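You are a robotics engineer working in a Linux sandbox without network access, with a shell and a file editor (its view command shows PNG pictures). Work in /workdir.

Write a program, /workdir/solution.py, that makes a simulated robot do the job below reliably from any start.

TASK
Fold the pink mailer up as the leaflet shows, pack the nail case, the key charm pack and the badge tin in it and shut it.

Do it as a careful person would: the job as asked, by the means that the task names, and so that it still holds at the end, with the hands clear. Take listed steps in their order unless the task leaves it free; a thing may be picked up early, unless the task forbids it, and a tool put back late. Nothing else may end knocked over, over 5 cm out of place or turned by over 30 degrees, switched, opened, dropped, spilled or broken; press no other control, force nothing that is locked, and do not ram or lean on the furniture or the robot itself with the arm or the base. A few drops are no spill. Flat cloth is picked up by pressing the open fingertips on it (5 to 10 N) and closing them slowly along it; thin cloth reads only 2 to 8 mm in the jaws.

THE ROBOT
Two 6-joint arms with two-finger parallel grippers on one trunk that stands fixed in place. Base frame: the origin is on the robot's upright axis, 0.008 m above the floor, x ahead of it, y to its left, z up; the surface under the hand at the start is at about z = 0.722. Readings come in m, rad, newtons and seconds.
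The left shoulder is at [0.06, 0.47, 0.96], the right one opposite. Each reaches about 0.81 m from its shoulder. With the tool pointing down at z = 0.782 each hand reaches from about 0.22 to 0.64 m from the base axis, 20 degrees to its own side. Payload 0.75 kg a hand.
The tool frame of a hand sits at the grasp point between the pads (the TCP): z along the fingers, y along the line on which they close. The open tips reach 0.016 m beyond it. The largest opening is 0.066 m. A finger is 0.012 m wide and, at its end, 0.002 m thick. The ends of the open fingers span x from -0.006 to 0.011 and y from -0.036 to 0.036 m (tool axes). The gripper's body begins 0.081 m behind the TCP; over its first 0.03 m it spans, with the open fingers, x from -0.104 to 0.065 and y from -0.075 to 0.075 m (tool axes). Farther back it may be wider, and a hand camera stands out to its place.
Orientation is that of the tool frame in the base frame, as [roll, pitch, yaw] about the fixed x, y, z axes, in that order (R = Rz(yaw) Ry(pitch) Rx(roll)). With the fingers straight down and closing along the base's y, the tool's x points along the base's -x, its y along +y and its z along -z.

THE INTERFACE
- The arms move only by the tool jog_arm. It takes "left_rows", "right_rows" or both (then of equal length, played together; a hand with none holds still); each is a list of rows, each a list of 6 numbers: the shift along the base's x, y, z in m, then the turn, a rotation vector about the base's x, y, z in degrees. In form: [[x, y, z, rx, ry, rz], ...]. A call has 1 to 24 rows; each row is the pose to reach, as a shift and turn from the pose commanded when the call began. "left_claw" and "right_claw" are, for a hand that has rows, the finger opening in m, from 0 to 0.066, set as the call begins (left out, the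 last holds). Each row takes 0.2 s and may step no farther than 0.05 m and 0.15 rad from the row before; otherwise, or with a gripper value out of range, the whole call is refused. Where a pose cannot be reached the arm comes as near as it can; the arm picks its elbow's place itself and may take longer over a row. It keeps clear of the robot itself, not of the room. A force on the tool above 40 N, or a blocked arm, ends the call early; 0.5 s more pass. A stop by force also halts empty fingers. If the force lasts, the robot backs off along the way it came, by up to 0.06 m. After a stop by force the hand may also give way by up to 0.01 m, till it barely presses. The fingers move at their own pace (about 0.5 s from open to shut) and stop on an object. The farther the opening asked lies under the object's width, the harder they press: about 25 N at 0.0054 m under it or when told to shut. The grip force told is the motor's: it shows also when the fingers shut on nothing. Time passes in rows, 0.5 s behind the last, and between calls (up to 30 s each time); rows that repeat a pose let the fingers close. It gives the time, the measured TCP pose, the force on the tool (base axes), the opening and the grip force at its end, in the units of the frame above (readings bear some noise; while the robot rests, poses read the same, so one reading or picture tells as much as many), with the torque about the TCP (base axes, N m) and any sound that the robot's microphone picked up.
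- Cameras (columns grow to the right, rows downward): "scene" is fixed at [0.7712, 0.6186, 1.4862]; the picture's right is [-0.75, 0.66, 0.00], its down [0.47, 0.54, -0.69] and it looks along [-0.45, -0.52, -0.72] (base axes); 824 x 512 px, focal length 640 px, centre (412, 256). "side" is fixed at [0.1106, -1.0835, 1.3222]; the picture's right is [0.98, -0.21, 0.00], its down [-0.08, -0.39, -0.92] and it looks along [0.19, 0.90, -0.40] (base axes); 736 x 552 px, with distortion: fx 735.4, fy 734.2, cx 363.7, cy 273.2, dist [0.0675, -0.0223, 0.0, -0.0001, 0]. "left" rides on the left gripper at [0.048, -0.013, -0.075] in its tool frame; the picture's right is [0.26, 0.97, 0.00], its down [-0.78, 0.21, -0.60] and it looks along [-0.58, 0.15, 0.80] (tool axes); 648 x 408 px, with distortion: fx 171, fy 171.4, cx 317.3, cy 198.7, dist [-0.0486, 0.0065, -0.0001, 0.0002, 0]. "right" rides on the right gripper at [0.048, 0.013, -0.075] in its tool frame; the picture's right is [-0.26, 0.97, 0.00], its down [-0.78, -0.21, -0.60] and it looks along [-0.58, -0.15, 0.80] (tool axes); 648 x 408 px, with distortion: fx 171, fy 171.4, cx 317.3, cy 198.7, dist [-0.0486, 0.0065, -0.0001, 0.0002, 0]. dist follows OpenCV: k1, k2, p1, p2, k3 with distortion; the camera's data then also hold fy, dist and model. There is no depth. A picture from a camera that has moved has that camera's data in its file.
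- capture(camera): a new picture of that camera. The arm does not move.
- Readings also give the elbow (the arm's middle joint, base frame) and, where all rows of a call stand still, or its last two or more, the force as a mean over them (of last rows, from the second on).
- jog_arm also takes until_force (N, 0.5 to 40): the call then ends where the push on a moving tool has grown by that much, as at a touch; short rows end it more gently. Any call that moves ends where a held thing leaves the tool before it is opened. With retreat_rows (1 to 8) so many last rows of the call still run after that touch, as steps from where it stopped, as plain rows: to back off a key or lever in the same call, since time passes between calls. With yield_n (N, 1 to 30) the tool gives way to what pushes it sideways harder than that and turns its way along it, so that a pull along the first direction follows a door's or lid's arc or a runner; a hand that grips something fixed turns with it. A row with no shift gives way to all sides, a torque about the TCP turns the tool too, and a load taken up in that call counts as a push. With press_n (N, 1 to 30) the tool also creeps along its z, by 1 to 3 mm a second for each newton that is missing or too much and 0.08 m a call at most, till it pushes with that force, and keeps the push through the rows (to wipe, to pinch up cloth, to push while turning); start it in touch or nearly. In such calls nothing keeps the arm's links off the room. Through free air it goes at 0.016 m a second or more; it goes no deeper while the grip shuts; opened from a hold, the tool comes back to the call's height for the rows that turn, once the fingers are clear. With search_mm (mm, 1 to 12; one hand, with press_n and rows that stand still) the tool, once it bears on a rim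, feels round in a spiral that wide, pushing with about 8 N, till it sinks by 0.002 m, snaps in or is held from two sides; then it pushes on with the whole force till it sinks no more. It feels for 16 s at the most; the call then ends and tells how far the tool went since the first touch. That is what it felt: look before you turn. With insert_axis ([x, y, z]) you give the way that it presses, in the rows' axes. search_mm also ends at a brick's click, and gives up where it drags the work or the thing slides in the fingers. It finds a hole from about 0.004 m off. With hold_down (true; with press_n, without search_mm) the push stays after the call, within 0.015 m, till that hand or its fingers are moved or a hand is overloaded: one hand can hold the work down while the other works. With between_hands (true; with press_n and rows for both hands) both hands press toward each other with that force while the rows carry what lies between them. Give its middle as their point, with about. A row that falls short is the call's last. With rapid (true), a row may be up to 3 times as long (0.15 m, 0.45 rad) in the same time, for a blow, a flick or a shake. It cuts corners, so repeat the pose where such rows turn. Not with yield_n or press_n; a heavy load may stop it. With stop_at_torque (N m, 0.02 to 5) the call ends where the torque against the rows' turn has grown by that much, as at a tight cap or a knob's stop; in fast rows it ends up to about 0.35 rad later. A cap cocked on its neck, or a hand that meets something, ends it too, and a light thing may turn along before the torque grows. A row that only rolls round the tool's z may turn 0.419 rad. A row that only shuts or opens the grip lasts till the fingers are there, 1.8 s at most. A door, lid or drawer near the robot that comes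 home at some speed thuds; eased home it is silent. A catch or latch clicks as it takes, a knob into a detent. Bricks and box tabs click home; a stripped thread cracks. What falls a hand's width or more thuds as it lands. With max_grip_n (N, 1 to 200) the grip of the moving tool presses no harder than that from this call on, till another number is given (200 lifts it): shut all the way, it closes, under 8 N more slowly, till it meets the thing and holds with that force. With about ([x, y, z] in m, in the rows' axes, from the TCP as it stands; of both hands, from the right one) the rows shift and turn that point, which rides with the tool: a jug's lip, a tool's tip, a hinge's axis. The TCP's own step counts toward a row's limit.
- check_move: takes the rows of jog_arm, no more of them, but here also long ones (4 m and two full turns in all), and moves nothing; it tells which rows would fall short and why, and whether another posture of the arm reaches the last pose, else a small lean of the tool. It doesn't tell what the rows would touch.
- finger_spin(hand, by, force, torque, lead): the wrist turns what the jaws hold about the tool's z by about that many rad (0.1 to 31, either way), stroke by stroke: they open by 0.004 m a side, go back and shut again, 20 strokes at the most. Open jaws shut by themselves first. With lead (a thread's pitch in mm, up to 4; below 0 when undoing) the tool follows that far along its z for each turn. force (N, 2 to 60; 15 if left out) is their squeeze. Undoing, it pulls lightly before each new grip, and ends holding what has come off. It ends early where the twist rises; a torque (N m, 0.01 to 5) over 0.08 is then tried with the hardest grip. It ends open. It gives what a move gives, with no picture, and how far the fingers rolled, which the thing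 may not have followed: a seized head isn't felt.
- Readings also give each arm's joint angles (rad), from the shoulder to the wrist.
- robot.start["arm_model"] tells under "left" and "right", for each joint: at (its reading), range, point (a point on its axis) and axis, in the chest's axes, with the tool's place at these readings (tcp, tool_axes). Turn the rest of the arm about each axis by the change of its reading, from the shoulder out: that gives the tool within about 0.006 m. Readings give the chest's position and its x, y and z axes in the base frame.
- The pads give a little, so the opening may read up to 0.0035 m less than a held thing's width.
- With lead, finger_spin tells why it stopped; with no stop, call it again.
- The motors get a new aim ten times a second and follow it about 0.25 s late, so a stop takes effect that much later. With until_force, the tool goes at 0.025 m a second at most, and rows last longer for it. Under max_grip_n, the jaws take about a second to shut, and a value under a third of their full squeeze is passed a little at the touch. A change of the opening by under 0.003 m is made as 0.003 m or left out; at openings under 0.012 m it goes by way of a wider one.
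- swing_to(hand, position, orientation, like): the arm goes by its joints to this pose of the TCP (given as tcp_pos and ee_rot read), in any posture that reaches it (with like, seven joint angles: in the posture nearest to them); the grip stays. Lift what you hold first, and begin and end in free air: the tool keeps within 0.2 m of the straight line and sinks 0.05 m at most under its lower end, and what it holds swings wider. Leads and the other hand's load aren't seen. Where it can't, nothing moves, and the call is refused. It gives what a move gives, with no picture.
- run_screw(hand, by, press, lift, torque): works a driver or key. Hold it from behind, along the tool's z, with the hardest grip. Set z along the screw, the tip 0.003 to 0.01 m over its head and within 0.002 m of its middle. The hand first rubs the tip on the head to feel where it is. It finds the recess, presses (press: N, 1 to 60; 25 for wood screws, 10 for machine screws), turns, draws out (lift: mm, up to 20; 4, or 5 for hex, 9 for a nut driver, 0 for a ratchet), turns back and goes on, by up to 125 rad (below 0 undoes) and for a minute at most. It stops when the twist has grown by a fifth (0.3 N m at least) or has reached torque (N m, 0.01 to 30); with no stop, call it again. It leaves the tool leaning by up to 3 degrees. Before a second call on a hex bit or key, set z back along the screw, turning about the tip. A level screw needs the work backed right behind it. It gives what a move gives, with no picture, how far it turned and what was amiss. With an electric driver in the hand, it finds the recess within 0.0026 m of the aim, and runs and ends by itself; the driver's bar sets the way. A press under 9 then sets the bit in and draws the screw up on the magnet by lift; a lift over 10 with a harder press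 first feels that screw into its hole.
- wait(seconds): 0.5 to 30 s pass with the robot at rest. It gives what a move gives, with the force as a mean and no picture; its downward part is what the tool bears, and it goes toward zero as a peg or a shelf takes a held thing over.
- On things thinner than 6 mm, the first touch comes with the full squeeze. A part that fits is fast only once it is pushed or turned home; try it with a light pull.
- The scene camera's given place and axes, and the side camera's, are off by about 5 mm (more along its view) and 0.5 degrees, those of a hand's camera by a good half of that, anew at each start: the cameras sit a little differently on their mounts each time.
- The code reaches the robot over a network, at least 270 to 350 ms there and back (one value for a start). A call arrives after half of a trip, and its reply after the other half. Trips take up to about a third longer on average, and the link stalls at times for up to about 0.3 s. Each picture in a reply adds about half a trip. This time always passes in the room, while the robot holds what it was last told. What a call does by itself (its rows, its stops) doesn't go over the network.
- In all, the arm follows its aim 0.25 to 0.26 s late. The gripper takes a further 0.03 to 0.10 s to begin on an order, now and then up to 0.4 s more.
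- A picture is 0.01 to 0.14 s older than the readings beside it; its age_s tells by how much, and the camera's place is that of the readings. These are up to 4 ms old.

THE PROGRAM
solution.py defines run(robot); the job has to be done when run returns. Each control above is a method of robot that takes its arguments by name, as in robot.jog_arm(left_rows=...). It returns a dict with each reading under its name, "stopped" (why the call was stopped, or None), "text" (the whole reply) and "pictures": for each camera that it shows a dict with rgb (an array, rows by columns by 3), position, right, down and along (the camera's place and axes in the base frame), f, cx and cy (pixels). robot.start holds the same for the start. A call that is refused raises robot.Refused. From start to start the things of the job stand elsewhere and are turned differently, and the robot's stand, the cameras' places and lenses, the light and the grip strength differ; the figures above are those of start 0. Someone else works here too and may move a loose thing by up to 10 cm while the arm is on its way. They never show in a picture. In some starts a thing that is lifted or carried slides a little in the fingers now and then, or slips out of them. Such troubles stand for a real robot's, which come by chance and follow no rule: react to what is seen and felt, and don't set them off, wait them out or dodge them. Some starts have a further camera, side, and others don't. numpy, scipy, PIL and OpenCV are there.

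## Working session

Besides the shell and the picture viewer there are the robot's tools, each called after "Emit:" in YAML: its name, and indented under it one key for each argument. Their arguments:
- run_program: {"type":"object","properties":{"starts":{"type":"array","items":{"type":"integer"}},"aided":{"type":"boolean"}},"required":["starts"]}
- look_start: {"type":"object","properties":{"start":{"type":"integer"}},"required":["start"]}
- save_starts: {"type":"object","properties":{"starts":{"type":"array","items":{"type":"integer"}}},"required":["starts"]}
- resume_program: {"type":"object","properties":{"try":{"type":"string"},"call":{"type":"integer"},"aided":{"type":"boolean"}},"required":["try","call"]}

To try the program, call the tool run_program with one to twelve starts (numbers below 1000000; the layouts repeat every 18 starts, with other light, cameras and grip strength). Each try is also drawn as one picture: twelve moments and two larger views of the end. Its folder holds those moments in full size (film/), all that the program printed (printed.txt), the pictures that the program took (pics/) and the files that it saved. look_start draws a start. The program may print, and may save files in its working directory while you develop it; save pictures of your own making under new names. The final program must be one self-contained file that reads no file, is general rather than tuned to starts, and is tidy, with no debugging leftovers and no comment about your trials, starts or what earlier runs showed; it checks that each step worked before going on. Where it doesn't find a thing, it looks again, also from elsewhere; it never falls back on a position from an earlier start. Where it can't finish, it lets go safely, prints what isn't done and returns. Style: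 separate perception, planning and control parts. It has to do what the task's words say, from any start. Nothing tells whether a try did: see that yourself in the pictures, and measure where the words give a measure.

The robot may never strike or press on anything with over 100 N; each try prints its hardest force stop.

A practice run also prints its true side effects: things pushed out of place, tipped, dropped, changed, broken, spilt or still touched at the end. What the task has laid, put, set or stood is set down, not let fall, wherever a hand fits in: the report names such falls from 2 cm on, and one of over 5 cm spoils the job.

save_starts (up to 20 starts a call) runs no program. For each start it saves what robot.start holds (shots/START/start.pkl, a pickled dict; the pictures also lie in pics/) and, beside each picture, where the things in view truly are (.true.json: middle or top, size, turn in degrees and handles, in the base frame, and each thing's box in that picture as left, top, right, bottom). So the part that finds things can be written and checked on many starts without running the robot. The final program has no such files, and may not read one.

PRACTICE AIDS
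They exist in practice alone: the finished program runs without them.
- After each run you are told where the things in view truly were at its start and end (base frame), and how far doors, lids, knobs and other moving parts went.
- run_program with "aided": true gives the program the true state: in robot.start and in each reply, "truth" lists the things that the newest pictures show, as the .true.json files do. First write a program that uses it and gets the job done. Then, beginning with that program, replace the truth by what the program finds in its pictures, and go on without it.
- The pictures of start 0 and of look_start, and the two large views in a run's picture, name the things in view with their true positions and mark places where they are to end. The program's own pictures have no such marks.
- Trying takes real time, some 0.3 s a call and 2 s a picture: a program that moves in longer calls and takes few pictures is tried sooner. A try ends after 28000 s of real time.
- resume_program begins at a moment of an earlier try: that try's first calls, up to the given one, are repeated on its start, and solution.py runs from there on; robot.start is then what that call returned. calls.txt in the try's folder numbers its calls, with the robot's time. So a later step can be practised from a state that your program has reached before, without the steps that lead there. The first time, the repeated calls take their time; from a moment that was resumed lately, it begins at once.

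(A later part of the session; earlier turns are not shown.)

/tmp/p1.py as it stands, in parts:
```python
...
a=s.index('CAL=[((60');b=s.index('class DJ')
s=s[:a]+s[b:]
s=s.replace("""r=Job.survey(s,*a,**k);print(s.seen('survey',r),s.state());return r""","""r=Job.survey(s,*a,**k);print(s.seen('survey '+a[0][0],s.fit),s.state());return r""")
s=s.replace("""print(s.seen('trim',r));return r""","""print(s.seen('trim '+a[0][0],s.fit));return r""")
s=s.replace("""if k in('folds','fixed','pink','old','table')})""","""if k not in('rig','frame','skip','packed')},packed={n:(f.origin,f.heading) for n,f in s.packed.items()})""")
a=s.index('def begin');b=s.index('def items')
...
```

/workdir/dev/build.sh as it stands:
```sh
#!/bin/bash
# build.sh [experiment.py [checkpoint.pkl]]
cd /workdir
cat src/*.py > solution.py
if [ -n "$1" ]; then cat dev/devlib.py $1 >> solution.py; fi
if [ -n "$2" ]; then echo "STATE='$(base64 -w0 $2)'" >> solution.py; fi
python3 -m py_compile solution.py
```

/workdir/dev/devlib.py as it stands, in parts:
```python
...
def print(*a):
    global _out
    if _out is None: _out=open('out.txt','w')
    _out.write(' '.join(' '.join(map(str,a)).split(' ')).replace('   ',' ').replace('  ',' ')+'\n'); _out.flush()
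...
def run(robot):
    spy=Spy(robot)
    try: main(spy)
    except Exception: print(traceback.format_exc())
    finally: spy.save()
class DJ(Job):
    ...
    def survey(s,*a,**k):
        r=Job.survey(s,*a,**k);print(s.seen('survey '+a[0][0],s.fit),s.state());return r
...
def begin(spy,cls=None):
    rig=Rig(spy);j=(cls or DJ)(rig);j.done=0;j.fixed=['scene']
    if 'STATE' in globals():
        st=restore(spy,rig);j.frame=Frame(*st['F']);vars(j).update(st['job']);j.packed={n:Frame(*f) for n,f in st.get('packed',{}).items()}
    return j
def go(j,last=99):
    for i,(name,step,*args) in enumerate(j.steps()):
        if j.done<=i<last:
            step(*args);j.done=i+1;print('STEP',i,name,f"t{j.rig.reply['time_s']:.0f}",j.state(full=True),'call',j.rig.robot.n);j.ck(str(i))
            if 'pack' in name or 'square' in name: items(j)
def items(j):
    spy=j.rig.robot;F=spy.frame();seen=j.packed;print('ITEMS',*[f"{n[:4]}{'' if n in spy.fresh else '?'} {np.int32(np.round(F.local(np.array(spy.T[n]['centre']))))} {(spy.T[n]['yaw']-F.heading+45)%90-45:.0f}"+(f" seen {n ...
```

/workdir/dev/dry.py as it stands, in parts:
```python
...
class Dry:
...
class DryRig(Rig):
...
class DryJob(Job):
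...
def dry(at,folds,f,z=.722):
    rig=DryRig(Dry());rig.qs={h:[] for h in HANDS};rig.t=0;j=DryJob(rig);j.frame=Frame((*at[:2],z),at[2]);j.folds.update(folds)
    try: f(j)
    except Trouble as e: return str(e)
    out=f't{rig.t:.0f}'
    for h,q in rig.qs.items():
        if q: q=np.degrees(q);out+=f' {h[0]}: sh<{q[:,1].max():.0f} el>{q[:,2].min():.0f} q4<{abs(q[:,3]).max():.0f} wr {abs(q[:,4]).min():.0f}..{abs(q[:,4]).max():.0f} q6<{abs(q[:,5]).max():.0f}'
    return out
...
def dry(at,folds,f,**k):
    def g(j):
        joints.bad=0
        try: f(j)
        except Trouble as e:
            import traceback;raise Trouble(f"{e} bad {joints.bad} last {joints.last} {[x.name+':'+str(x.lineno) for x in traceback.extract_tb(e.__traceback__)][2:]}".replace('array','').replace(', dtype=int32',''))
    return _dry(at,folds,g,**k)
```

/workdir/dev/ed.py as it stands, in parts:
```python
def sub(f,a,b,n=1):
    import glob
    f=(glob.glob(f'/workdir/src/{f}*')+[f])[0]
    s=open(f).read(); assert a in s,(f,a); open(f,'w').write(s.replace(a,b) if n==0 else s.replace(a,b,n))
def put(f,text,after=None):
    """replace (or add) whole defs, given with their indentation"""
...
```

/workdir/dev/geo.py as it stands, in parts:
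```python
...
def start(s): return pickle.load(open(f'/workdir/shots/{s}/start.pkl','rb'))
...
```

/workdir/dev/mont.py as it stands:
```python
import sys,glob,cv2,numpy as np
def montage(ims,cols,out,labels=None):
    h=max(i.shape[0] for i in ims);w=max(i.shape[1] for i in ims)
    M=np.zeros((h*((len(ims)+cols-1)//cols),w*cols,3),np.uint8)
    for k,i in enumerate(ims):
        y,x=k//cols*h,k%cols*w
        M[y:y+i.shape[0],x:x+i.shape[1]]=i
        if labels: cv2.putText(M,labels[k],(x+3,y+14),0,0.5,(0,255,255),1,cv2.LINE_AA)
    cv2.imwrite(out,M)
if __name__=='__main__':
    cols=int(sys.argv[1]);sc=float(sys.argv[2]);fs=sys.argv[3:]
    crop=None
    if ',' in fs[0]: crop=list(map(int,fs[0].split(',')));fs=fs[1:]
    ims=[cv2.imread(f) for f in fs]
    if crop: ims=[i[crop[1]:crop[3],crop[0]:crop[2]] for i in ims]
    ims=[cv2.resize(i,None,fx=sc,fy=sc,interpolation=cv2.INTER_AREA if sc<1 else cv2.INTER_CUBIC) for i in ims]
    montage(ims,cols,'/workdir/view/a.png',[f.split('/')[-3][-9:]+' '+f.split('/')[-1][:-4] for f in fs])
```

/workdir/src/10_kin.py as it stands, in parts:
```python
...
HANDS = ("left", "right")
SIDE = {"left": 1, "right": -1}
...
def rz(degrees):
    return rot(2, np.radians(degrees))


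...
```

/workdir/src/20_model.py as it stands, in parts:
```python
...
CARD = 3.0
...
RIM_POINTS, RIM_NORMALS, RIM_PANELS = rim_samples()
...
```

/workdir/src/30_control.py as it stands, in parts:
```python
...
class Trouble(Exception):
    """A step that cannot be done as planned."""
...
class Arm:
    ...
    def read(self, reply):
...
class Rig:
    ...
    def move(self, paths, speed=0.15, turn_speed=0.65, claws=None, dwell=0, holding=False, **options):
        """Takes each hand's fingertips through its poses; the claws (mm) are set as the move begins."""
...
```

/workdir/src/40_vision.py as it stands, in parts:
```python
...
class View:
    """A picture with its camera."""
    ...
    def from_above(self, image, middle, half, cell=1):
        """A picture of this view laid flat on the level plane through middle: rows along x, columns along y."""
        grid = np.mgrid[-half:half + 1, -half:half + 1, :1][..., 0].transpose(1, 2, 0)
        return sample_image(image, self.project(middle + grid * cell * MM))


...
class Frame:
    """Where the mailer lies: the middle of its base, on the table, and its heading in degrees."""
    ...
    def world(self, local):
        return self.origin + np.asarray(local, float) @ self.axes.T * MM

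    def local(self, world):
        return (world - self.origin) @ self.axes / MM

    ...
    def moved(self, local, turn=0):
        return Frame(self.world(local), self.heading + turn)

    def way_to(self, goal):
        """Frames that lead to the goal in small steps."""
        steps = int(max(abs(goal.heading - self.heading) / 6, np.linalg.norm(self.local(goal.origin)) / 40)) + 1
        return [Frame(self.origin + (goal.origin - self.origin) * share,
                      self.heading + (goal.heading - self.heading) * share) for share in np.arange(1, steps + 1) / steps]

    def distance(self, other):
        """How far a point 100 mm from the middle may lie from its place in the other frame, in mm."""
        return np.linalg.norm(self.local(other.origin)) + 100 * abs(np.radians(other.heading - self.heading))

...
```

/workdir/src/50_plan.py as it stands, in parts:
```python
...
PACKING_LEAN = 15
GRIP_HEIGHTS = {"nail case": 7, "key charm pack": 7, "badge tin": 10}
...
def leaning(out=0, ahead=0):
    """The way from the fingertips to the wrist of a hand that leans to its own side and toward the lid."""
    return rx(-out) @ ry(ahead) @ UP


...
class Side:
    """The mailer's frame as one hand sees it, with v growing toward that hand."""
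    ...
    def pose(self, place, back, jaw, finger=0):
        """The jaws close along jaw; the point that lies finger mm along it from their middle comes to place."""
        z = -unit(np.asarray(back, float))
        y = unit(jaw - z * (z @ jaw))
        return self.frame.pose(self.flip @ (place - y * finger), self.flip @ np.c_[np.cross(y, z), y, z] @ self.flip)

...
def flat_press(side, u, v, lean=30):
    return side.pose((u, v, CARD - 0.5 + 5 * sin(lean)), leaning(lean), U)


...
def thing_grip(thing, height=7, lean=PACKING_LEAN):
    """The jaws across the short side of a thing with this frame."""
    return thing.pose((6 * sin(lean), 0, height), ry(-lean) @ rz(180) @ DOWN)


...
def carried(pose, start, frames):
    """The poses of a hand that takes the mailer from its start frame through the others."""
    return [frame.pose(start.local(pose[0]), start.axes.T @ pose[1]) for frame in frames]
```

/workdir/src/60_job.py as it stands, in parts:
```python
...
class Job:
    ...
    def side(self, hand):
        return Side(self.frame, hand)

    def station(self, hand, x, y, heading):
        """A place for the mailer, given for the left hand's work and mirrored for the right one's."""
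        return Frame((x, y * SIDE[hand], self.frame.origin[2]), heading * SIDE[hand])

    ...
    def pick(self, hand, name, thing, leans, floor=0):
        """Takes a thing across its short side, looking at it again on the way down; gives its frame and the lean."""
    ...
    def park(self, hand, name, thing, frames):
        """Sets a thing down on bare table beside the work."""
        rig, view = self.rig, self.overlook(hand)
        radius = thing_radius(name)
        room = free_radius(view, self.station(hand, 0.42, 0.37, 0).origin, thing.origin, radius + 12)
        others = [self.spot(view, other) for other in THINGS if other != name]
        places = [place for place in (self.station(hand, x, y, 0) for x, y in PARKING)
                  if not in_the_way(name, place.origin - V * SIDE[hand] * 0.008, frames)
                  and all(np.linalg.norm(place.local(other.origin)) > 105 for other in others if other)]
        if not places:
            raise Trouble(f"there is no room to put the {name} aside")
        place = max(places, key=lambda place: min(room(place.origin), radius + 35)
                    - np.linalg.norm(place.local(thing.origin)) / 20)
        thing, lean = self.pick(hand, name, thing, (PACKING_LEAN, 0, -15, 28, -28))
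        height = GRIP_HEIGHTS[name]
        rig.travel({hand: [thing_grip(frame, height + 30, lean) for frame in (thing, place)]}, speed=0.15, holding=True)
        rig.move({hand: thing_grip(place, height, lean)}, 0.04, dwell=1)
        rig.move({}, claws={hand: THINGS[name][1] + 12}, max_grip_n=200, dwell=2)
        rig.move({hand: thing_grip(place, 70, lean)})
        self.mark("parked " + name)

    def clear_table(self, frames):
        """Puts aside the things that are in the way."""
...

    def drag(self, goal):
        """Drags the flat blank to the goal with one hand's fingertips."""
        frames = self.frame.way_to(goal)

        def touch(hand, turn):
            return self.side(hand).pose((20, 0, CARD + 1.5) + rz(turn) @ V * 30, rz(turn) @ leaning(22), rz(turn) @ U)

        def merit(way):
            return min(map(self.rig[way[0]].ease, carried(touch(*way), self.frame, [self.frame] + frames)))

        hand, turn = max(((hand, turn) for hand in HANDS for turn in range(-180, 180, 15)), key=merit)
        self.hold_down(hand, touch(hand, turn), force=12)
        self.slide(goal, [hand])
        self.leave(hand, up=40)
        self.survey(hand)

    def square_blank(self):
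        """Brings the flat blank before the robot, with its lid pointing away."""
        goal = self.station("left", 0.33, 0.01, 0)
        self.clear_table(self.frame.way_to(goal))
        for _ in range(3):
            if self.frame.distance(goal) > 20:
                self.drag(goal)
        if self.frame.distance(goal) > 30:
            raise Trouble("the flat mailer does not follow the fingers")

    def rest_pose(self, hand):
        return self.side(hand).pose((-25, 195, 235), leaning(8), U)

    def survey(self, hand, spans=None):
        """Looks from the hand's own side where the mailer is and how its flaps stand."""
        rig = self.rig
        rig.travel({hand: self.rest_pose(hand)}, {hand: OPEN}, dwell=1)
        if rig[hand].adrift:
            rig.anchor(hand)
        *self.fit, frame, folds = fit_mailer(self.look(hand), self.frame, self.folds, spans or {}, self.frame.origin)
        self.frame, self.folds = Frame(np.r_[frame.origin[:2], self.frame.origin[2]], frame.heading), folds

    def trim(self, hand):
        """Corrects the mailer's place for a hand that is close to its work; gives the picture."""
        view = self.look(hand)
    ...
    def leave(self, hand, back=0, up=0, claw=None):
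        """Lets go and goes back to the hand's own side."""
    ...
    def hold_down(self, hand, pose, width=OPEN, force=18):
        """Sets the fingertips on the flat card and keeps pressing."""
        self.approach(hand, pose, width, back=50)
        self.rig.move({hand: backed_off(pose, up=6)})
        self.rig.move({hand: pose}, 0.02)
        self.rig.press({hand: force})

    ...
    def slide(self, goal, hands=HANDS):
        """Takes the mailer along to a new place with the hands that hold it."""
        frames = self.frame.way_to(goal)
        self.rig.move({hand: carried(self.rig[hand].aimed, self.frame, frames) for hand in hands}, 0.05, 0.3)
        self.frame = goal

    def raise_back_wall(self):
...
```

Emit:
run_program:
  starts: [0,7,17]
  aided: true

```text
start 0: the program ran to its end; ended at 118 s after 56 calls; force stops 0; side effects: order charm is still touched; picture: runs/042_start0/film.png
truly, at the start (base frame, m): pink mailer middle [0.271, 0.04, 0.724], turned -63.0 degrees; nail case middle [0.503, -0.114, 0.731], turned -155.0 degrees; pink mailer inside top [0.275, 0.042, 0.725], turned -63.0 degrees; key charm pack middle [0.49, -0.238, 0.731], turned 40.0 degrees; badge tin middle [0.25, 0.39, 0.731], turned -46.0 degrees; pink mailer right wall top middle [0.346, -0.107, 0.724], turned to 0.0 degrees (shut 90.0, open 0.0); pink mailer right outer wall middle [0.33, -0.076, 0.724], turned to -0.0 degrees (shut 90.0, open 0.0); pink mailer right inner wall middle [0.362, -0.138, 0.724], turned to 0.0 degrees (shut 90.0, open 0.0); pink mailer right front ear middle [0.247, -0.109, 0.724], turned to -0.0 degrees (shut 90.0, open 0.0); pink mailer right back ear middle [0.406, -0.028, 0.724], turned to 0.0 degrees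 (shut 90.0, open 0.0); pink mailer left lid wing middle [0.381, 0.22, 0.724], turned to 0.0 degrees (shut 90.0, open 0.0); pink mailer lid middle [0.431, 0.121, 0.724], turned to -0.0 degrees (shut 90.0, open 0.0); pink mailer left back ear middle [0.295, 0.188, 0.724], turned to 0.0 degrees (shut 90.0, open 0.0); pink mailer back wall middle [0.352, 0.081, 0.724], turned to -0.0 degrees (shut 90.0, open 0.0); pink mailer front wall middle [0.191, -0.001, 0.724], turned to 0.0 degrees (shut 90.0, open 0.0); pink mailer right lid wing middle [0.482, 0.023, 0.724], turned to 0.0 degrees (shut 90.0, open 0.0)
truly, at the end (base frame, m): pink mailer middle [0.271, 0.04, 0.724], turned -63.0 degrees; nail case middle [0.424, -0.332, 0.731], turned 0.0 degrees; pink mailer inside top [0.275, 0.042, 0.725], turned -63.0 degrees; key charm pack middle [0.379, -0.433, 0.758], turned 90.0 degrees; badge tin middle [0.25, 0.39, 0.731], turned -46.0 degrees; pink mailer left lid wing middle [0.381, 0.22, 0.724], turned to 0.0 degrees (shut 90.0, open 0.0); pink mailer left back ear middle [0.295, 0.188, 0.724], turned to 0.0 degrees (shut 90.0, open 0.0); pink mailer right inner wall middle [0.362, -0.138, 0.724], turned to 0.0 degrees (shut 90.0, open 0.0); pink mailer left inner wall middle [0.181, 0.217, 0.724], turned to 0.0 degrees (shut 90.0, open 0.0); pink mailer left wall top middle [0.196, 0.187, 0.724], turned to 0.0 degrees (shut 90.0, open 0.0); pink mailer right wall top middle [0.346, -0.107, 0.724], turned to 0.0 degrees (shut 90.0, open 0.0); pink mailer left outer wall middle [0.212, 0.156, 0.724], turned to -0.0 degrees (shut 90.0, open 0.0); pink mailer lid middle [0.431, 0.121, 0.724], turned to -0.0 degrees (shut 90.0, open 0.0); pink mailer right front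 ear middle [0.247, -0.109, 0.724], turned to -0.0 degrees (shut 90.0, open 0.0); pink mailer back wall middle [0.352, 0.081, 0.724], turned to -0.0 degrees (shut 90.0, open 0.0); pink mailer right outer wall middle [0.33, -0.076, 0.724], turned to -0.0 degrees (shut 90.0, open 0.0)
truly, parts that move: pink mailer right wall top turns from 90 (shut) to 0 (open) degrees: 0 at the start, 0 to 0 on the way, 0 at the end; pink mailer right outer wall turns from 90 (shut) to 0 (open) degrees: -0 at the start, -0 to -0 on the way, -0 at the end; pink mailer right inner wall turns from 90 (shut) to 0 (open) degrees: 0 at the start, 0 to 0 on the way, 0 at the end; pink mailer right front ear turns from 90 (shut) to 0 (open) degrees: -0 at the start, -0 to -0 on the way, -0 at the end; pink mailer right back ear turns from 90 (shut) to 0 (open) degrees: 0 at the start, 0 to 0 on the way, 0 at the end; pink mailer left lid wing turns from 90 (shut) to 0 (open) degrees: 0 at the start, 0 to 0 on the way, 0 at the end; pink mailer lid turns from 90 (shut) to 0 (open) degrees: -0 at the start, -0 to -0 on the way, -0 at the end; pink mailer left back ear turns from 90 (shut) to 0 (open) degrees: 0 at the start, 0 to 0 on the way, 0 at the end

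start 7: the program ran to its end; ended at 205 s after 96 calls; force stops 0; side effects: none; picture: runs/042_start7/film.png
truly, at the start (base frame, m): pink mailer middle [0.271, -0.224, 0.736], turned -95.0 degrees; nail case middle [0.564, -0.458, 0.743], turned -72.0 degrees; pink mailer inside top [0.275, -0.224, 0.738], turned -95.0 degrees; key charm pack middle [0.394, -0.465, 0.744], turned -107.0 degrees; badge tin middle [0.39, 0.253, 0.744], turned -84.0 degrees; pink mailer left wall top middle [0.285, -0.06, 0.736], turned to 0.0 degrees (shut 90.0, open 0.0); pink mailer left inner wall middle [0.288, -0.026, 0.736], turned to 0.0 degrees (shut 90.0, open 0.0); pink mailer left outer wall middle [0.282, -0.094, 0.736], turned to -0.0 degrees (shut 90.0, open 0.0); pink mailer left front ear middle [0.193, -0.096, 0.736], turned to -0.0 degrees (shut 90.0, open 0.0); pink mailer left back ear middle [0.371, -0.111, 0.736], turned to 0.0 degrees (shut 90.0, open 0.0); pink mailer left lid wing middle [0.46, -0.129, 0.736], turned to 0.0 degrees (shut 90.0, open 0.0); pink mailer front wall middle [0.181, -0.216, 0.736], turned to 0.0 degrees (shut 90.0, open 0.0); pink mailer back wall middle [0.362, -0.232, 0.736], turned to -0.0 degrees (shut 90.0, open 0.0); pink mailer lid middle [0.45, -0.239, 0.736], turned to -0.0 degrees (shut 90.0, open 0.0); pink mailer right back ear middle [0.35, -0.352, 0.736], turned to 0.0 degrees (shut 90.0, open 0.0); pink mailer right wall top middle [0.257, -0.388, 0.736], turned to 0.0 degrees (shut 90.0, open 0.0)
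truly, at the end (base frame, m): pink mailer middle [0.324, -0.001, 0.736], turned -93.0 degrees; nail case middle [0.564, -0.458, 0.743], turned -72.0 degrees; pink mailer inside top [0.328, -0.001, 0.738], turned -93.0 degrees; key charm pack middle [0.394, -0.465, 0.744], turned -107.0 degrees; badge tin middle [0.389, 0.314, 0.744], turned -83.0 degrees; pink mailer left inner wall middle [0.334, 0.198, 0.736], turned to 0.0 degrees (shut 90.0, open 0.0); pink mailer right inner wall middle [0.314, -0.2, 0.736], turned to 0.0 degrees (shut 90.0, open 0.0); pink mailer left wall top middle [0.332, 0.164, 0.736], turned to 0.0 degrees (shut 90.0, open 0.0); pink mailer right wall top middle [0.316, -0.165, 0.736], turned to -0.0 degrees (shut 90.0, open 0.0); pink mailer left outer wall middle [0.33, 0.129, 0.736], turned to 0.0 degrees (shut 90.0, open 0.0); pink mailer right outer wall middle [0.317, -0.131, 0.736], turned to 0.0 degrees (shut 90.0, open 0.0); pink mailer left front ear middle [0.241, 0.125, 0.736], turned to 0.0 degrees (shut 90.0, open 0.0); pink mailer right back ear middle [0.407, -0.126, 0.736], turned to 0.0 degrees (shut 90.0, open 0.0); pink mailer left back ear middle [0.419, 0.116, 0.736], turned to 0.1 degrees (shut 90.0, open 0.0); pink mailer right front ear middle [0.229, -0.117, 0.736], turned to 0.0 degrees (shut 90.0, open 0.0); pink mailer right lid wing middle [0.498, -0.12, 0.736], turned to 0.0 degrees (shut 90.0, open 0.0)
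truly, parts that move: pink mailer left wall top turns from 90 (shut) to 0 (open) degrees: 0 at the start, 0 to 0 on the way, 0 at the end; pink mailer left inner wall turns from 90 (shut) to 0 (open) degrees: 0 at the start, 0 to 0 on the way, 0 at the end; pink mailer left outer wall turns from 90 (shut) to 0 (open) degrees: -0 at the start, -0 to -0 on the way, 0 at the end; pink mailer left front ear turns from 90 (shut) to 0 (open) degrees: -0 at the start, -0 to -0 on the way, 0 at the end; pink mailer left back ear turns from 90 (shut) to 0 (open) degrees: 0 at the start, 0 to 0.1 on the way, 0.1 at the end; pink mailer left lid wing turns from 90 (shut) to 0 (open) degrees: 0 at the start, 0 to 0.1 on the way, 0.1 at the end; pink mailer front wall turns from 90 (shut) to 0 (open) degrees: 0 at the start, 0 to 0 on the way, 0 at the end; pink mailer back wall turns from 90 (shut) to 0 (open) degrees: -0 at the start, -0 to -0 on the way, -0 at the end

start 17: the program ran to its end; ended at 204 s after 97 calls; force stops 0; side effects: none; picture: runs/042_start17/film.png
truly, at the start (base frame, m): pink mailer middle [0.44, 0.213, 0.734], turned -9.0 degrees; nail case middle [0.418, -0.116, 0.741], turned -161.0 degrees; pink mailer inside top [0.44, 0.217, 0.735], turned -9.0 degrees; key charm pack middle [0.448, -0.317, 0.741], turned 21.0 degrees; badge tin middle [0.26, 0.428, 0.741], turned -37.0 degrees; pink mailer left back ear middle [0.334, 0.32, 0.734], turned to 0.0 degrees (shut 90.0, open 0.0); pink mailer left outer wall middle [0.311, 0.233, 0.734], turned to -0.0 degrees (shut 90.0, open 0.0); pink mailer back wall middle [0.454, 0.302, 0.734], turned to -0.0 degrees (shut 90.0, open 0.0); pink mailer left wall top middle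 [0.277, 0.239, 0.734], turned to 0.0 degrees (shut 90.0, open 0.0); pink mailer left lid wing middle [0.359, 0.408, 0.734], turned to 0.0 degrees (shut 90.0, open 0.0); pink mailer left inner wall middle [0.243, 0.244, 0.734], turned to 0.0 degrees (shut 90.0, open 0.0); pink mailer lid middle [0.468, 0.39, 0.734], turned to -0.0 degrees (shut 90.0, open 0.0); pink mailer left front ear middle [0.306, 0.144, 0.734], turned to -0.0 degrees (shut 90.0, open 0.0); pink mailer front wall middle [0.425, 0.123, 0.734], turned to 0.0 degrees (shut 90.0, open 0.0); pink mailer tuck flap middle [0.482, 0.474, 0.734], turned to -0.0 degrees (shut 90.0, open 0.0); pink mailer right back ear middle [0.573, 0.281, 0.734], turned to 0.0 degrees (shut 90.0, open 0.0)
truly, at the end (base frame, m): pink mailer middle [0.332, 0.032, 0.734], turned -51.0 degrees; nail case middle [0.339, -0.331, 0.741], turned 180.0 degrees; pink mailer inside top [0.335, 0.034, 0.735], turned -51.0 degrees; key charm pack middle [0.453, -0.329, 0.741], turned 90.0 degrees; badge tin middle [0.26, 0.428, 0.741], turned -37.0 degrees; pink mailer left back ear middle [0.326, 0.182, 0.734], turned to 0.0 degrees (shut 90.0, open 0.0); pink mailer left wall top middle [0.229, 0.16, 0.734], turned to -0.0 degrees (shut 90.0, open 0.0); pink mailer left outer wall middle [0.251, 0.133, 0.734], turned to 0.0 degrees (shut 90.0, open 0.0); pink mailer left inner wall middle [0.208, 0.187, 0.734], turned to -0.0 degrees (shut 90.0, open 0.0); pink mailer left lid wing middle [0.404, 0.231, 0.734], turned to 0.0 degrees (shut 90.0, open 0.0); pink mailer back wall middle [0.403, 0.089, 0.734], turned to -0.0 degrees (shut 90.0, open 0.0); pink mailer left front ear middle [0.187, 0.07, 0.734], turned to 0.0 degrees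 (shut 90.0, open 0.0); pink mailer lid middle [0.472, 0.144, 0.734], turned to -0.0 degrees (shut 90.0, open 0.0); pink mailer right front ear middle [0.339, -0.119, 0.734], turned to 0.0 degrees (shut 90.0, open 0.0); pink mailer front wall middle [0.262, -0.025, 0.734], turned to 0.0 degrees (shut 90.0, open 0.0); pink mailer tuck flap middle [0.539, 0.198, 0.734], turned to 0.0 degrees (shut 90.0, open 0.0)
truly, parts that move: pink mailer left back ear turns from 90 (shut) to 0 (open) degrees: 0 at the start, 0 to 0 on the way, 0 at the end; pink mailer left outer wall turns from 90 (shut) to 0 (open) degrees: -0 at the start, -0 to -0 on the way, 0 at the end; pink mailer back wall turns from 90 (shut) to 0 (open) degrees: -0 at the start, -0 to -0 on the way, -0 at the end; pink mailer left wall top turns from 90 (shut) to 0 (open) degrees: 0 at the start, 0 to 0 on the way, -0 at the end; pink mailer left lid wing turns from 90 (shut) to 0 (open) degrees: 0 at the start, 0 to 0 on the way, 0 at the end; pink mailer left inner wall turns from 90 (shut) to 0 (open) degrees: 0 at the start, 0 to 0 on the way, -0 at the end; pink mailer lid turns from 90 (shut) to 0 (open) degrees: -0 at the start, -0 to -0 on the way, -0 at the end; pink mailer left front ear turns from 90 (shut) to 0 (open) degrees: -0 at the start, -0 to -0 on the way, 0 at the end
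```

```bash
cd /workdir && dev/o 150
```

```text
== runs/042_start0
STEP 0 find the mailer t5 (271,40,27) call 3
5 cal 225 t7 (271,40,27) |
7 cal 161 t11 (271,40,27) | l w66 q0 F[-11 14 0] e[1 0 1]
9 cal 120 t15 (271,40,27) | l w66 q0 F[14 -9 -5] e[-2 2 -1]
11 cal 117 t21 (271,40,27) | l w66 q0 F[-14 11 0] e[ 1 -1 1]
13 cal 199 t25 (271,40,27) | l w66 q0 F[12 -8 -7] e[-1 0 -1]
16 cal 174 t34 (271,40,27) |
18 cal 170 t38 (271,40,27) | r w66 q0 F[-12 -15 0] e[0 0 2]
20 cal 132 t42 (271,40,27) |
22 cal 87 t48 (271,40,27) | r w66 q0 F[-16 -12 0] e[0 0 1]
24 cal 187 t52 (271,40,27) | r w66 q0 F[13 9 -9] e[-1 0 -2]
25 calibrated [0.9 3.1 4.6 6.7 0.9 1.2 2.2 1.8 1. 0.6] t58 (271,40,27) |
STEP 1 measure the arms against the mailer t58 (271,40,27) call 25
37 picked nail case t83 (271,40,27) |
42 parked nail case t96 (271,40,27) |
55 picked key charm pack t114 (271,40,27) |
Traceback (most recent call last):
 File "solution.py", line 1797, in run
 try: main(spy)
  ~~~~^^^^^
 File "solution.py", line 1839, in main
 j=begin(spy);j.cams=();go(j,4)
     ~~^^^^^
 File "solution.py", line 1834, in go
 step(*args);j.done=i+1;print('STEP',i,name,f"t{j.rig.reply['time_s']:.0f}",j.state(full=True),'call',j.rig.robot.n);j.ck(str(i))
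 ~~~~^^^^^^^
 File "solution.py", line 1350, in square_blank
 self.clear_table(self.frame.way_to(goal))
 ~~~~~~~~~~~~~~~~^^^^^^^^^^^^^^^^^^^^^^^^^
 File "solution.py", line 1327, in clear_table
 self.park(hand, name, thing, frames)
 ~~~~~~~~~^^^^^^^^^^^^^^^^^^^^^^^^^^^
 File "solution.py", line 1317, in park
 rig.move({hand: thing_grip(place, height, lean)}, 0.04, dwell=1)
 ~~~~~~~~^^^^^^^^^^^^^^^^^^^^^^^^^^^^^^^^^^^^^^^^^^^^^^^^^^^^^^^^
 File "solution.py", line 425, in move
 rows = {h: r + r[-1:] * dwell for h, r in self.sample(paths, speed, turn_speed).items()}
        ~~~~~~~~~~~^^^^^^^^^^^^^^^^^^^^^^^^^^
 File "solution.py", line 407, in sample
 raise Trouble(f"the {h} hand cannot reach {np.round(goal[h][0], 3)}")
<run_path>.Trouble: the right hand cannot reach [ 0.4 -0.4 0.7]

== runs/042_start17
STEP 0 find the mailer t5 (440,213,81) call 3
5 cal 320 t8 (440,213,81) |
7 cal 141 t11 (440,213,81) | l w66 q0 F[-10 13 0] e[0 0 1]
9 cal 101 t15 (440,213,81) | l w66 q0 F[13 -9 -5] e[ 0 0 -1]
11 cal 228 t20 (440,213,81) | l w66 q0 F[-14 11 0] e[ 0 -1 2]
13 cal 95 t24 (440,213,81) | l w66 q0 F[12 -8 -7] e[-1 -1 1]
16 cal 72 t33 (440,213,81) |
18 cal 236 t37 (440,213,81) |
20 cal 157 t41 (440,213,81) |
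22 cal 0 t47 (440,213,81) |
24 cal 184 t51 (440,213,81) |
25 calibrated [0.8 0.8 1.2 0.5 1.1 0.8 2.1 1.3 1.2] t56 (440,213,81) |
STEP 1 measure the arms against the mailer t56 (440,213,81) call 25
36 picked nail case t76 (440,213,81) |
40 parked nail case t85 (440,213,81) |
57 picked key charm pack t108 (440,213,81) |
61 parked key charm pack t118 (440,213,81) |
77 survey l [303.0, 0.97] d[ 3.9 -1.5 0.7] 0.0 (366,50,45) 
87 survey l [271.0, 0.97] d[ 3.7 -1.4 0.7] 0.6 (331,32,39) 
97 survey l [270.0, 0.97] d[ 4. -1.7 0.7] -0.1 (332,32,39) 
Traceback (most recent call last):
 File "solution.py", line 1797, in run
 try: main(spy)
  ~~~~^^^^^
 File "solution.py", line 1839, in main
 j=begin(spy);j.cams=();go(j,4)
     ~~^^^^^
 File "solution.py", line 1834, in go
 step(*args);j.done=i+1;print('STEP',i,name,f"t{j.rig.reply['time_s']:.0f}",j.state(full=True),'call',j.rig.robot.n);j.ck(str(i))
 ~~~~^^^^^^^
 File "solution.py", line 1355, in square_blank
 raise Trouble("the flat mailer does not follow the fingers")
<run_path>.Trouble: the flat mailer does not follow the fingers

== runs/042_start7
STEP 0 find the mailer t6 (271,-224,-5) call 3
5 cal 143 t8 (271,-224,-5) |
7 cal 144 t12 (271,-224,-5) |
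9 cal 149 t16 (271,-224,-5) |
11 cal 0 t21 (271,-224,-5) |
13 cal 176 t25 (271,-224,-5) |
16 cal 249 t33 (271,-224,-5) | r w66 q0 F[ -9 -10 -5] e[-2 2 3]
18 cal 138 t37 (271,-224,-5) | r w66 q0 F[-10 -14 0] e[1 0 2]
20 cal 55 t41 (271,-224,-5) | r w66 q0 F[14 9 -6] e[ 2 -1 -2]
22 cal 150 t46 (271,-224,-5) | r w66 q0 F[-14 -11 0] e[0 0 1]
24 cal 143 t50 (271,-224,-5) | r w66 q0 F[11 8 -7] e[-1 0 -2]
25 calibrated [0.8 1.4 1.1 0.7 1.2 2.7 2.7 1.1] t56 (271,-224,-5) | r w66 q0 F[11 7 0] e[-1 1 -1]
STEP 1 measure the arms against the mailer t56 (271,-224,-5) call 25
41 picked badge tin t76 (271,-224,-5) | r w66 q0 F[10 6 0] e[-1 0 0]
45 parked badge tin t83 (271,-224,-5) | r w66 q0 F[8 6 0] e[-1 0 0]
57 survey r [307.0, 0.97] d[10.9 -0.1 -0.9] -0.4 (324,-1,-3) 
STEP 2 lay the mailer square t108 (324,-1,-3) call 57
ITEMS nail [ 264 -444 8] 21; key [ 94 -460 9] -14; badg [ 48 318 9] 10;
60 cal 222 t117 (324,-1,-3) |
62 cal 205 t120 (324,-1,-3) | l w66 q0 F[-9 13 0] e[ 0 -2 1]
64 cal 176 t124 (324,-1,-3) | l w66 q0 F[12 -8 -5] e[-2 1 0]
66 cal 138 t130 (324,-1,-3) | l w66 q0 F[-13 10 0] e[ 0 -1 1]
68 cal 244 t134 (324,-1,-3) | l w66 q0 F[11 -7 -6] e[-1 1 -1]
70 cal 198 t139 (324,-1,-3) | l w66 q0 F[-11 15 0] e[ 0 -1 2]
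72 cal 298 t144 (324,-1,-3) | l w66 q0 F[12 -4 -6] e[0 1 0]
74 cal 189 t150 (324,-1,-3) | l w66 q0 F[-8 14 0] e[1 0 3]
76 cal 294 t155 (324,-1,-3) |
79 cal 213 t161 (324,-1,-3) |
81 cal 195 t165 (324,-1,-3) | r w66 q0 F[-10 -14 0] e[-1 1 1]
83 cal 158 t169 (324,-1,-3) | r w66 q0 F[13 9 -5] e[ 1 -1 -1]
85 cal 120 t175 (324,-1,-3) | r w66 q0 F[-14 -11 0] e[ 0 -1 2]
87 cal 225 t179 (324,-1,-3) | r w66 q0 F[12 8 -7] e[-1 0 -1]
89 cal 172 t185 (324,-1,-3) | r w66 q0 F[-12 -16 0] e[1 0 1]
91 cal 278 t191 (324,-1,-3) | r w66 q0 F[14 5 -7] e[-1 -1 -2]
93 cal 184 t196 (324,-1,-3) | r w66 q0 F[ -8 -16 0] e[-1 2 3]
95 cal 299 t202 (324,-1,-3) |
96 calibrated [1.6 1.2 1.8 1.7 0.9 2.3 3.2 1. 1. 1.5 2.8 4. 2.8 1.2 3.1 3.7 4.8 1.3] t204 (324,-1,-3) |
STEP 3 measure the arms finely t204 (324,-1,-3) call 96
```

```bash
cd /workdir && cat > /tmp/v1.py <<'EOF'
exec(open('/workdir/dev/pre.py').read())
ims=[];ks=[1,3,9,10,14,15,16,17]
for k in ks:
    st=pickle.load(open(f'/workdir/shots/{k}/start.pkl','rb'));mid=np.array([.42,0,.728]);im=None
    for c in ('scene','side'):
        if c in st['pictures']:
            v=View(st['pictures'][c],c);p=v.from_above(v.smooth,mid,165,4)
            im=p if im is None else np.where(np.isnan(im),p,im)
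    im=np.uint8(np.nan_to_num(im))[...,::-1].copy()
    for x,col in((.33,(0,255,0)),(.41,(255,0,0))):
        for p in Frame((x,0,.728),0).world(RIM_POINTS[(RIM_POINTS[:,0]<(999 if x<.4 else 60))]):
            i=np.int32((p-mid)/.004+165);im[i[0],i[1]]=col
    ims.append(im[60:270][::-1,::-1].copy())
montage(ims,3,'/workdir/view/a.png',[str(k) for k in ks])
EOF
python3 /tmp/v1.py
```

```text
(no output)
```

View /workdir/view/a.png

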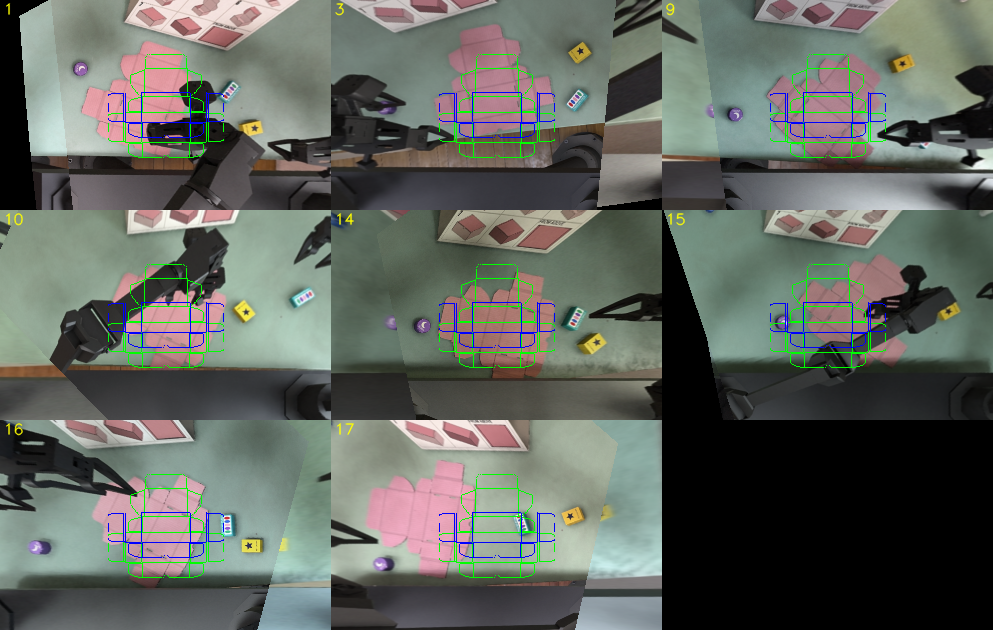

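```bash
cd /workdir && cat > /tmp/p3.py <<'EOF'
exec(open('/workdir/dev/ed.py').read())
put('60','''
    def drag(self, goal):
        """Drags the flat blank to the goal's place with one hand's fingertips."""
        goal = Frame(goal.origin, self.frame.heading)
        frames = [self.frame] + self.frame.way_to(goal)

        def touch(hand, turn):
            return self.side(hand).pose((20, 0, CARD + 1.5) + rz(turn) @ V * 30, rz(turn) @ leaning(22), rz(turn) @ U)

        def merit(way):
            return min(map(self.rig[way[0]].ease, carried(touch(*way), self.frame, frames)))

        hand, turn = max(((hand, turn) for hand in HANDS for turn in range(-180, 180, 15)), key=merit)
        self.hold_down(hand, touch(hand, turn), force=12)
        self.slide(goal, [hand])
        self.leave(hand, up=40)
        self.survey(hand)

    def turn(self, goal):
        """Turns the flat blank to the goal under the fingertips of both hands."""
        frames = [self.frame] + self.frame.way_to(goal)
        across = rz(-(self.frame.heading + goal.heading) / 2) @ V * 95
        paths = {hand: [flat_press(Side(Frame(frame.world(U * 25 + across * SIDE[hand]), 0), hand), 0, 0, 33)
                        for frame in frames] for hand in HANDS}
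        for hand, path in paths.items():
            self.hold_down(hand, path[0], width=0, force=10)
        self.rig.move(paths, 0.04)
        self.frame = goal
        for hand in HANDS:
            self.leave(hand, up=40)
        self.survey("left")

    def square_blank(self):
        """Brings the flat blank before the robot, with its lid pointing away; it stays well on the table."""
        goal = self.station("left", np.clip(self.frame.origin[0] - 0.07, 0.33, 0.35), 0.01, 0)
        halfway = Frame(goal.origin, self.frame.heading)
        self.clear_table(self.frame.way_to(halfway) + halfway.way_to(goal))
        for _ in range(3):
            askew = abs(self.frame.heading) > 4
            if np.linalg.norm(self.frame.local(goal.origin)) > (60 if askew else 15):
                self.drag(goal)
            if abs(self.frame.heading) > 4:
                self.turn(goal)
        if self.frame.distance(goal) > 30:
            raise Trouble("the flat mailer does not follow the fingers")

    def rest_pose(self, hand):
        return Side(Frame(self.frame.origin, np.clip(self.frame.heading, -8, 8)), hand).pose((-25, 195, 235), leaning(8), U)
''')
sub('60','''        place = max(places, key=lambda place: min(room(place.origin), radius + 35)
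                    - np.linalg.norm(place.local(thing.origin)) / 20)
        thing, lean = self.pick(hand, name, thing, (PACKING_LEAN, 0, -15, 28, -28))
        height = GRIP_HEIGHTS[name]
''','''        thing, lean = self.pick(hand, name, thing, (PACKING_LEAN, 0, -15, 28, -28))
        height = GRIP_HEIGHTS[name]

        def merit(place):
            ease = min(rig[hand].ease(thing_grip(place, z, own)) for z in (7, 100) for own in (lean, PACKING_LEAN))
            return min(room(place.origin), radius + 35) + 200 * min(ease, 0.1) - place.distance(thing) / 20

        place = max(places, key=merit)
''')
s=open('/workdir/dev/devlib.py').read()
s=s.replace("except Exception: print(traceback.format_exc())","except Exception as e: print('EXC',repr(e),*[f'{x.name}:{x.lineno}' for x in traceback.extract_tb(e.__traceback__)][3:],'call',spy.n)")
open('/workdir/dev/devlib.py','w').write(s)
EOF
python3 /tmp/p3.py; cat > /tmp/d1.py <<'EOF'
exec(open('/workdir/dev/dry.py').read())
L={0:(.271,.04,27),1:(.37,.096,-17),2:(.249,-.12,-15),3:(.429,0,11),4:(.324,-.076,-16),5:(.304,-.131,1),6:(.29,.016,10),7:(.271,-.224,-5),8:(.322,.01,2),9:(.353,.04,-39),10:(.393,-.059,66),11:(.329,-.038,-2),12:(.333,.034,18),13:(.331,-.068,-27),14:(.346,-.045,77),15:(.375,-.093,-35),16:(.391,-.03,63),17:(.44,.213,81)}
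DryJob.clear_table=lambda *a:0
for k,at in L.items(): print(k,dry(at,{},lambda j:j.square_blank()))
for x in (.315,.33,.35,.365):
  for h in(-4,4): print(x,h,dry((x,.01,h),{},lambda j:j.raise_back_wall()))
rig=DryRig(Dry())
for lean in (28,15,0,-15):
  print(lean)
  for y in (.31,.37,.43): print(' '.join(f"{min(rig['left'].ease(thing_grip(Frame((x,y,.722),0),z,lean)) for z in (7,45,100)):.2f}" for x in np.arange(.32,.53,.04)))
EOF
python3 /tmp/d1.py
```

```text
0 t55 l: sh<45 el>87 q4<79 wr 24..73 q6<121 r: sh<41 el>102 q4<73 wr 24..72 q6<112
1 t52 l: sh<43 el>90 q4<74 wr 25..73 q6<116 r: sh<39 el>105 q4<73 wr 25..73 q6<113
2 t56 l: sh<38 el>108 q4<74 wr 25..72 q6<116 r: sh<51 el>74 q4<72 wr 25..74 q6<112
3 t51 l: sh<39 el>105 q4<68 wr 27..73 q6<112 r: sh<50 el>77 q4<65 wr 27..73 q6<106
4 t54 l: sh<38 el>107 q4<74 wr 25..72 q6<116 r: sh<46 el>83 q4<72 wr 25..73 q6<112
5 t22 r: sh<48 el>81 q4<42 wr 31..73 q6<103
6 t36 l: sh<38 el>108 q4<86 wr 23..73 q6<127 r: sh<38 el>109 q4<75 wr 23..73 q6<111
7 t58 l: sh<37 el>108 q4<72 wr 26..72 q6<114 r: sh<50 el>76 q4<69 wr 25..83 q6<128
8 t0
9 t36 l: sh<40 el>103 q4<79 wr 23..72 q6<119 r: sh<41 el>101 q4<68 wr 24..72 q6<105
10 t59 l: sh<42 el>98 q4<92 wr 22..73 q6<131 r: sh<47 el>83 q4<79 wr 21..73 q6<114
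11 t21 r: sh<47 el>82 q4<32 wr 36..73 q6<82
12 t35 l: sh<38 el>108 q4<77 wr 26..73 q6<123 r: sh<42 el>99 q4<71 wr 24..72 q6<111
13 t55 l: sh<39 el>105 q4<76 wr 24..72 q6<117 r: sh<47 el>82 q4<76 wr 24..73 q6<115
14 t40 l: sh<43 el>96 q4<79 wr 20..72 q6<113 r: sh<42 el>98 q4<80 wr 20..72 q6<114
15 t56 l: sh<40 el>103 q4<78 wr 24..72 q6<118 r: sh<45 el>87 q4<78 wr 23..73 q6<118
16 t57 l: sh<42 el>99 q4<91 wr 22..73 q6<130 r: sh<47 el>82 q4<79 wr 21..73 q6<114
17 t61 l: sh<46 el>90 q4<90 wr 22..75 q6<128 r: sh<48 el>87 q4<75 wr 22..72 q6<110
0.315 -4 t102 l: sh<63 el>56 q4<132 wr 25..89 q6<164 r: sh<45 el>91 q4<62 wr 18..73 q6<110
0.315 4 t101 l: sh<63 el>57 q4<127 wr 25..93 q6<160 r: sh<45 el>91 q4<57 wr 25..72 q6<110
0.33 -4 t101 l: sh<65 el>52 q4<132 wr 25..90 q6<165 r: sh<45 el>91 q4<59 wr 20..73 q6<110
0.33 4 t101 l: sh<65 el>53 q4<128 wr 25..94 q6<162 r: sh<45 el>91 q4<56 wr 26..72 q6<110
0.35 -4 t100 l: sh<68 el>46 q4<133 wr 25..92 q6<168 r: sh<45 el>91 q4<56 wr 22..72 q6<110
0.35 4 t101 l: sh<68 el>47 q4<129 wr 25..96 q6<164 r: sh<45 el>91 q4<56 wr 28..72 q6<110
0.365 -4 t114 l: sh<66 el>54 q4<133 wr 25..88 q6<171 r: sh<45 el>91 q4<56 wr 24..72 q6<110
0.365 4 t115 l: sh<60 el>58 q4<129 wr 25..82 q6<166 r: sh<45 el>91 q4<56 wr 30..73 q6<110
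28
-1.00 0.18 0.15 0.12 0.10 0.12
-1.00 0.12 0.07 0.04 0.02 0.02
-1.00 0.01 0.02 -1.00 -1.00 -1.00
15
-1.00 0.11 0.16 0.22 0.30 0.38
-1.00 0.02 0.08 0.15 0.23 0.22
-1.00 -1.00 0.02 0.08 0.06 0.04
0
0.34 0.40 0.35 0.31 0.28 0.25
0.28 0.23 0.20 0.17 0.14 0.12
0.06 0.04 0.03 -1.00 -1.00 -1.00
-15
0.25 0.23 0.22 0.20 0.19 0.18
0.12 0.11 0.10 0.09 0.08 0.08
-1.00 -1.00 -1.00 -1.00 -1.00 -1.00
```

```bash
cd /workdir && cat > /tmp/p4.py <<'EOF'
exec(open('/workdir/dev/ed.py').read())
sub('60','0.07, 0.33, 0.35)','0.07, 0.33, 0.345)')
sub('60','''            ease = min(rig[hand].ease(thing_grip(place, z, own)) for z in (7, 100) for own in (lean, PACKING_LEAN))
            return min(room(place.origin), radius + 35) + 200 * min(ease, 0.1) - place.distance(thing) / 20

        place = max(places, key=merit)
''','''            ease = min(rig[hand].ease(thing_grip(place, z, own)) for z in (7, 100) for own in {lean, PACKING_LEAN})
            return min(room(place.origin), radius + 35) + 200 * min(ease, 0.25) - place.distance(thing) / 20

        place = max((place.moved((0, 0, 0), thing.heading + turn) for place in places for turn in range(-90, 91, 45)),
                    key=merit)
''')
EOF
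python3 /tmp/p4.py; cat > dev/e20.py <<'EOF'
def main(spy):
    j=begin(spy);j.skip=('cal ','levered','back 65','slid','back 110','back 166','back 83','back done','front t','front 60','front done','front held','side held','front ear','back ear','side l','side (8','side (4','side (90, 65, 15','side (90, 70','side (90, 72','released','ridge','tuck 55','tuck b','wing pu','wing d','lid 0','lid 8','lid 18','lid 30','lid 42','lid 62','lid (','packed','parked');go(j)
EOF
dev/build.sh dev/e20.py
```

```text
(no output)
```

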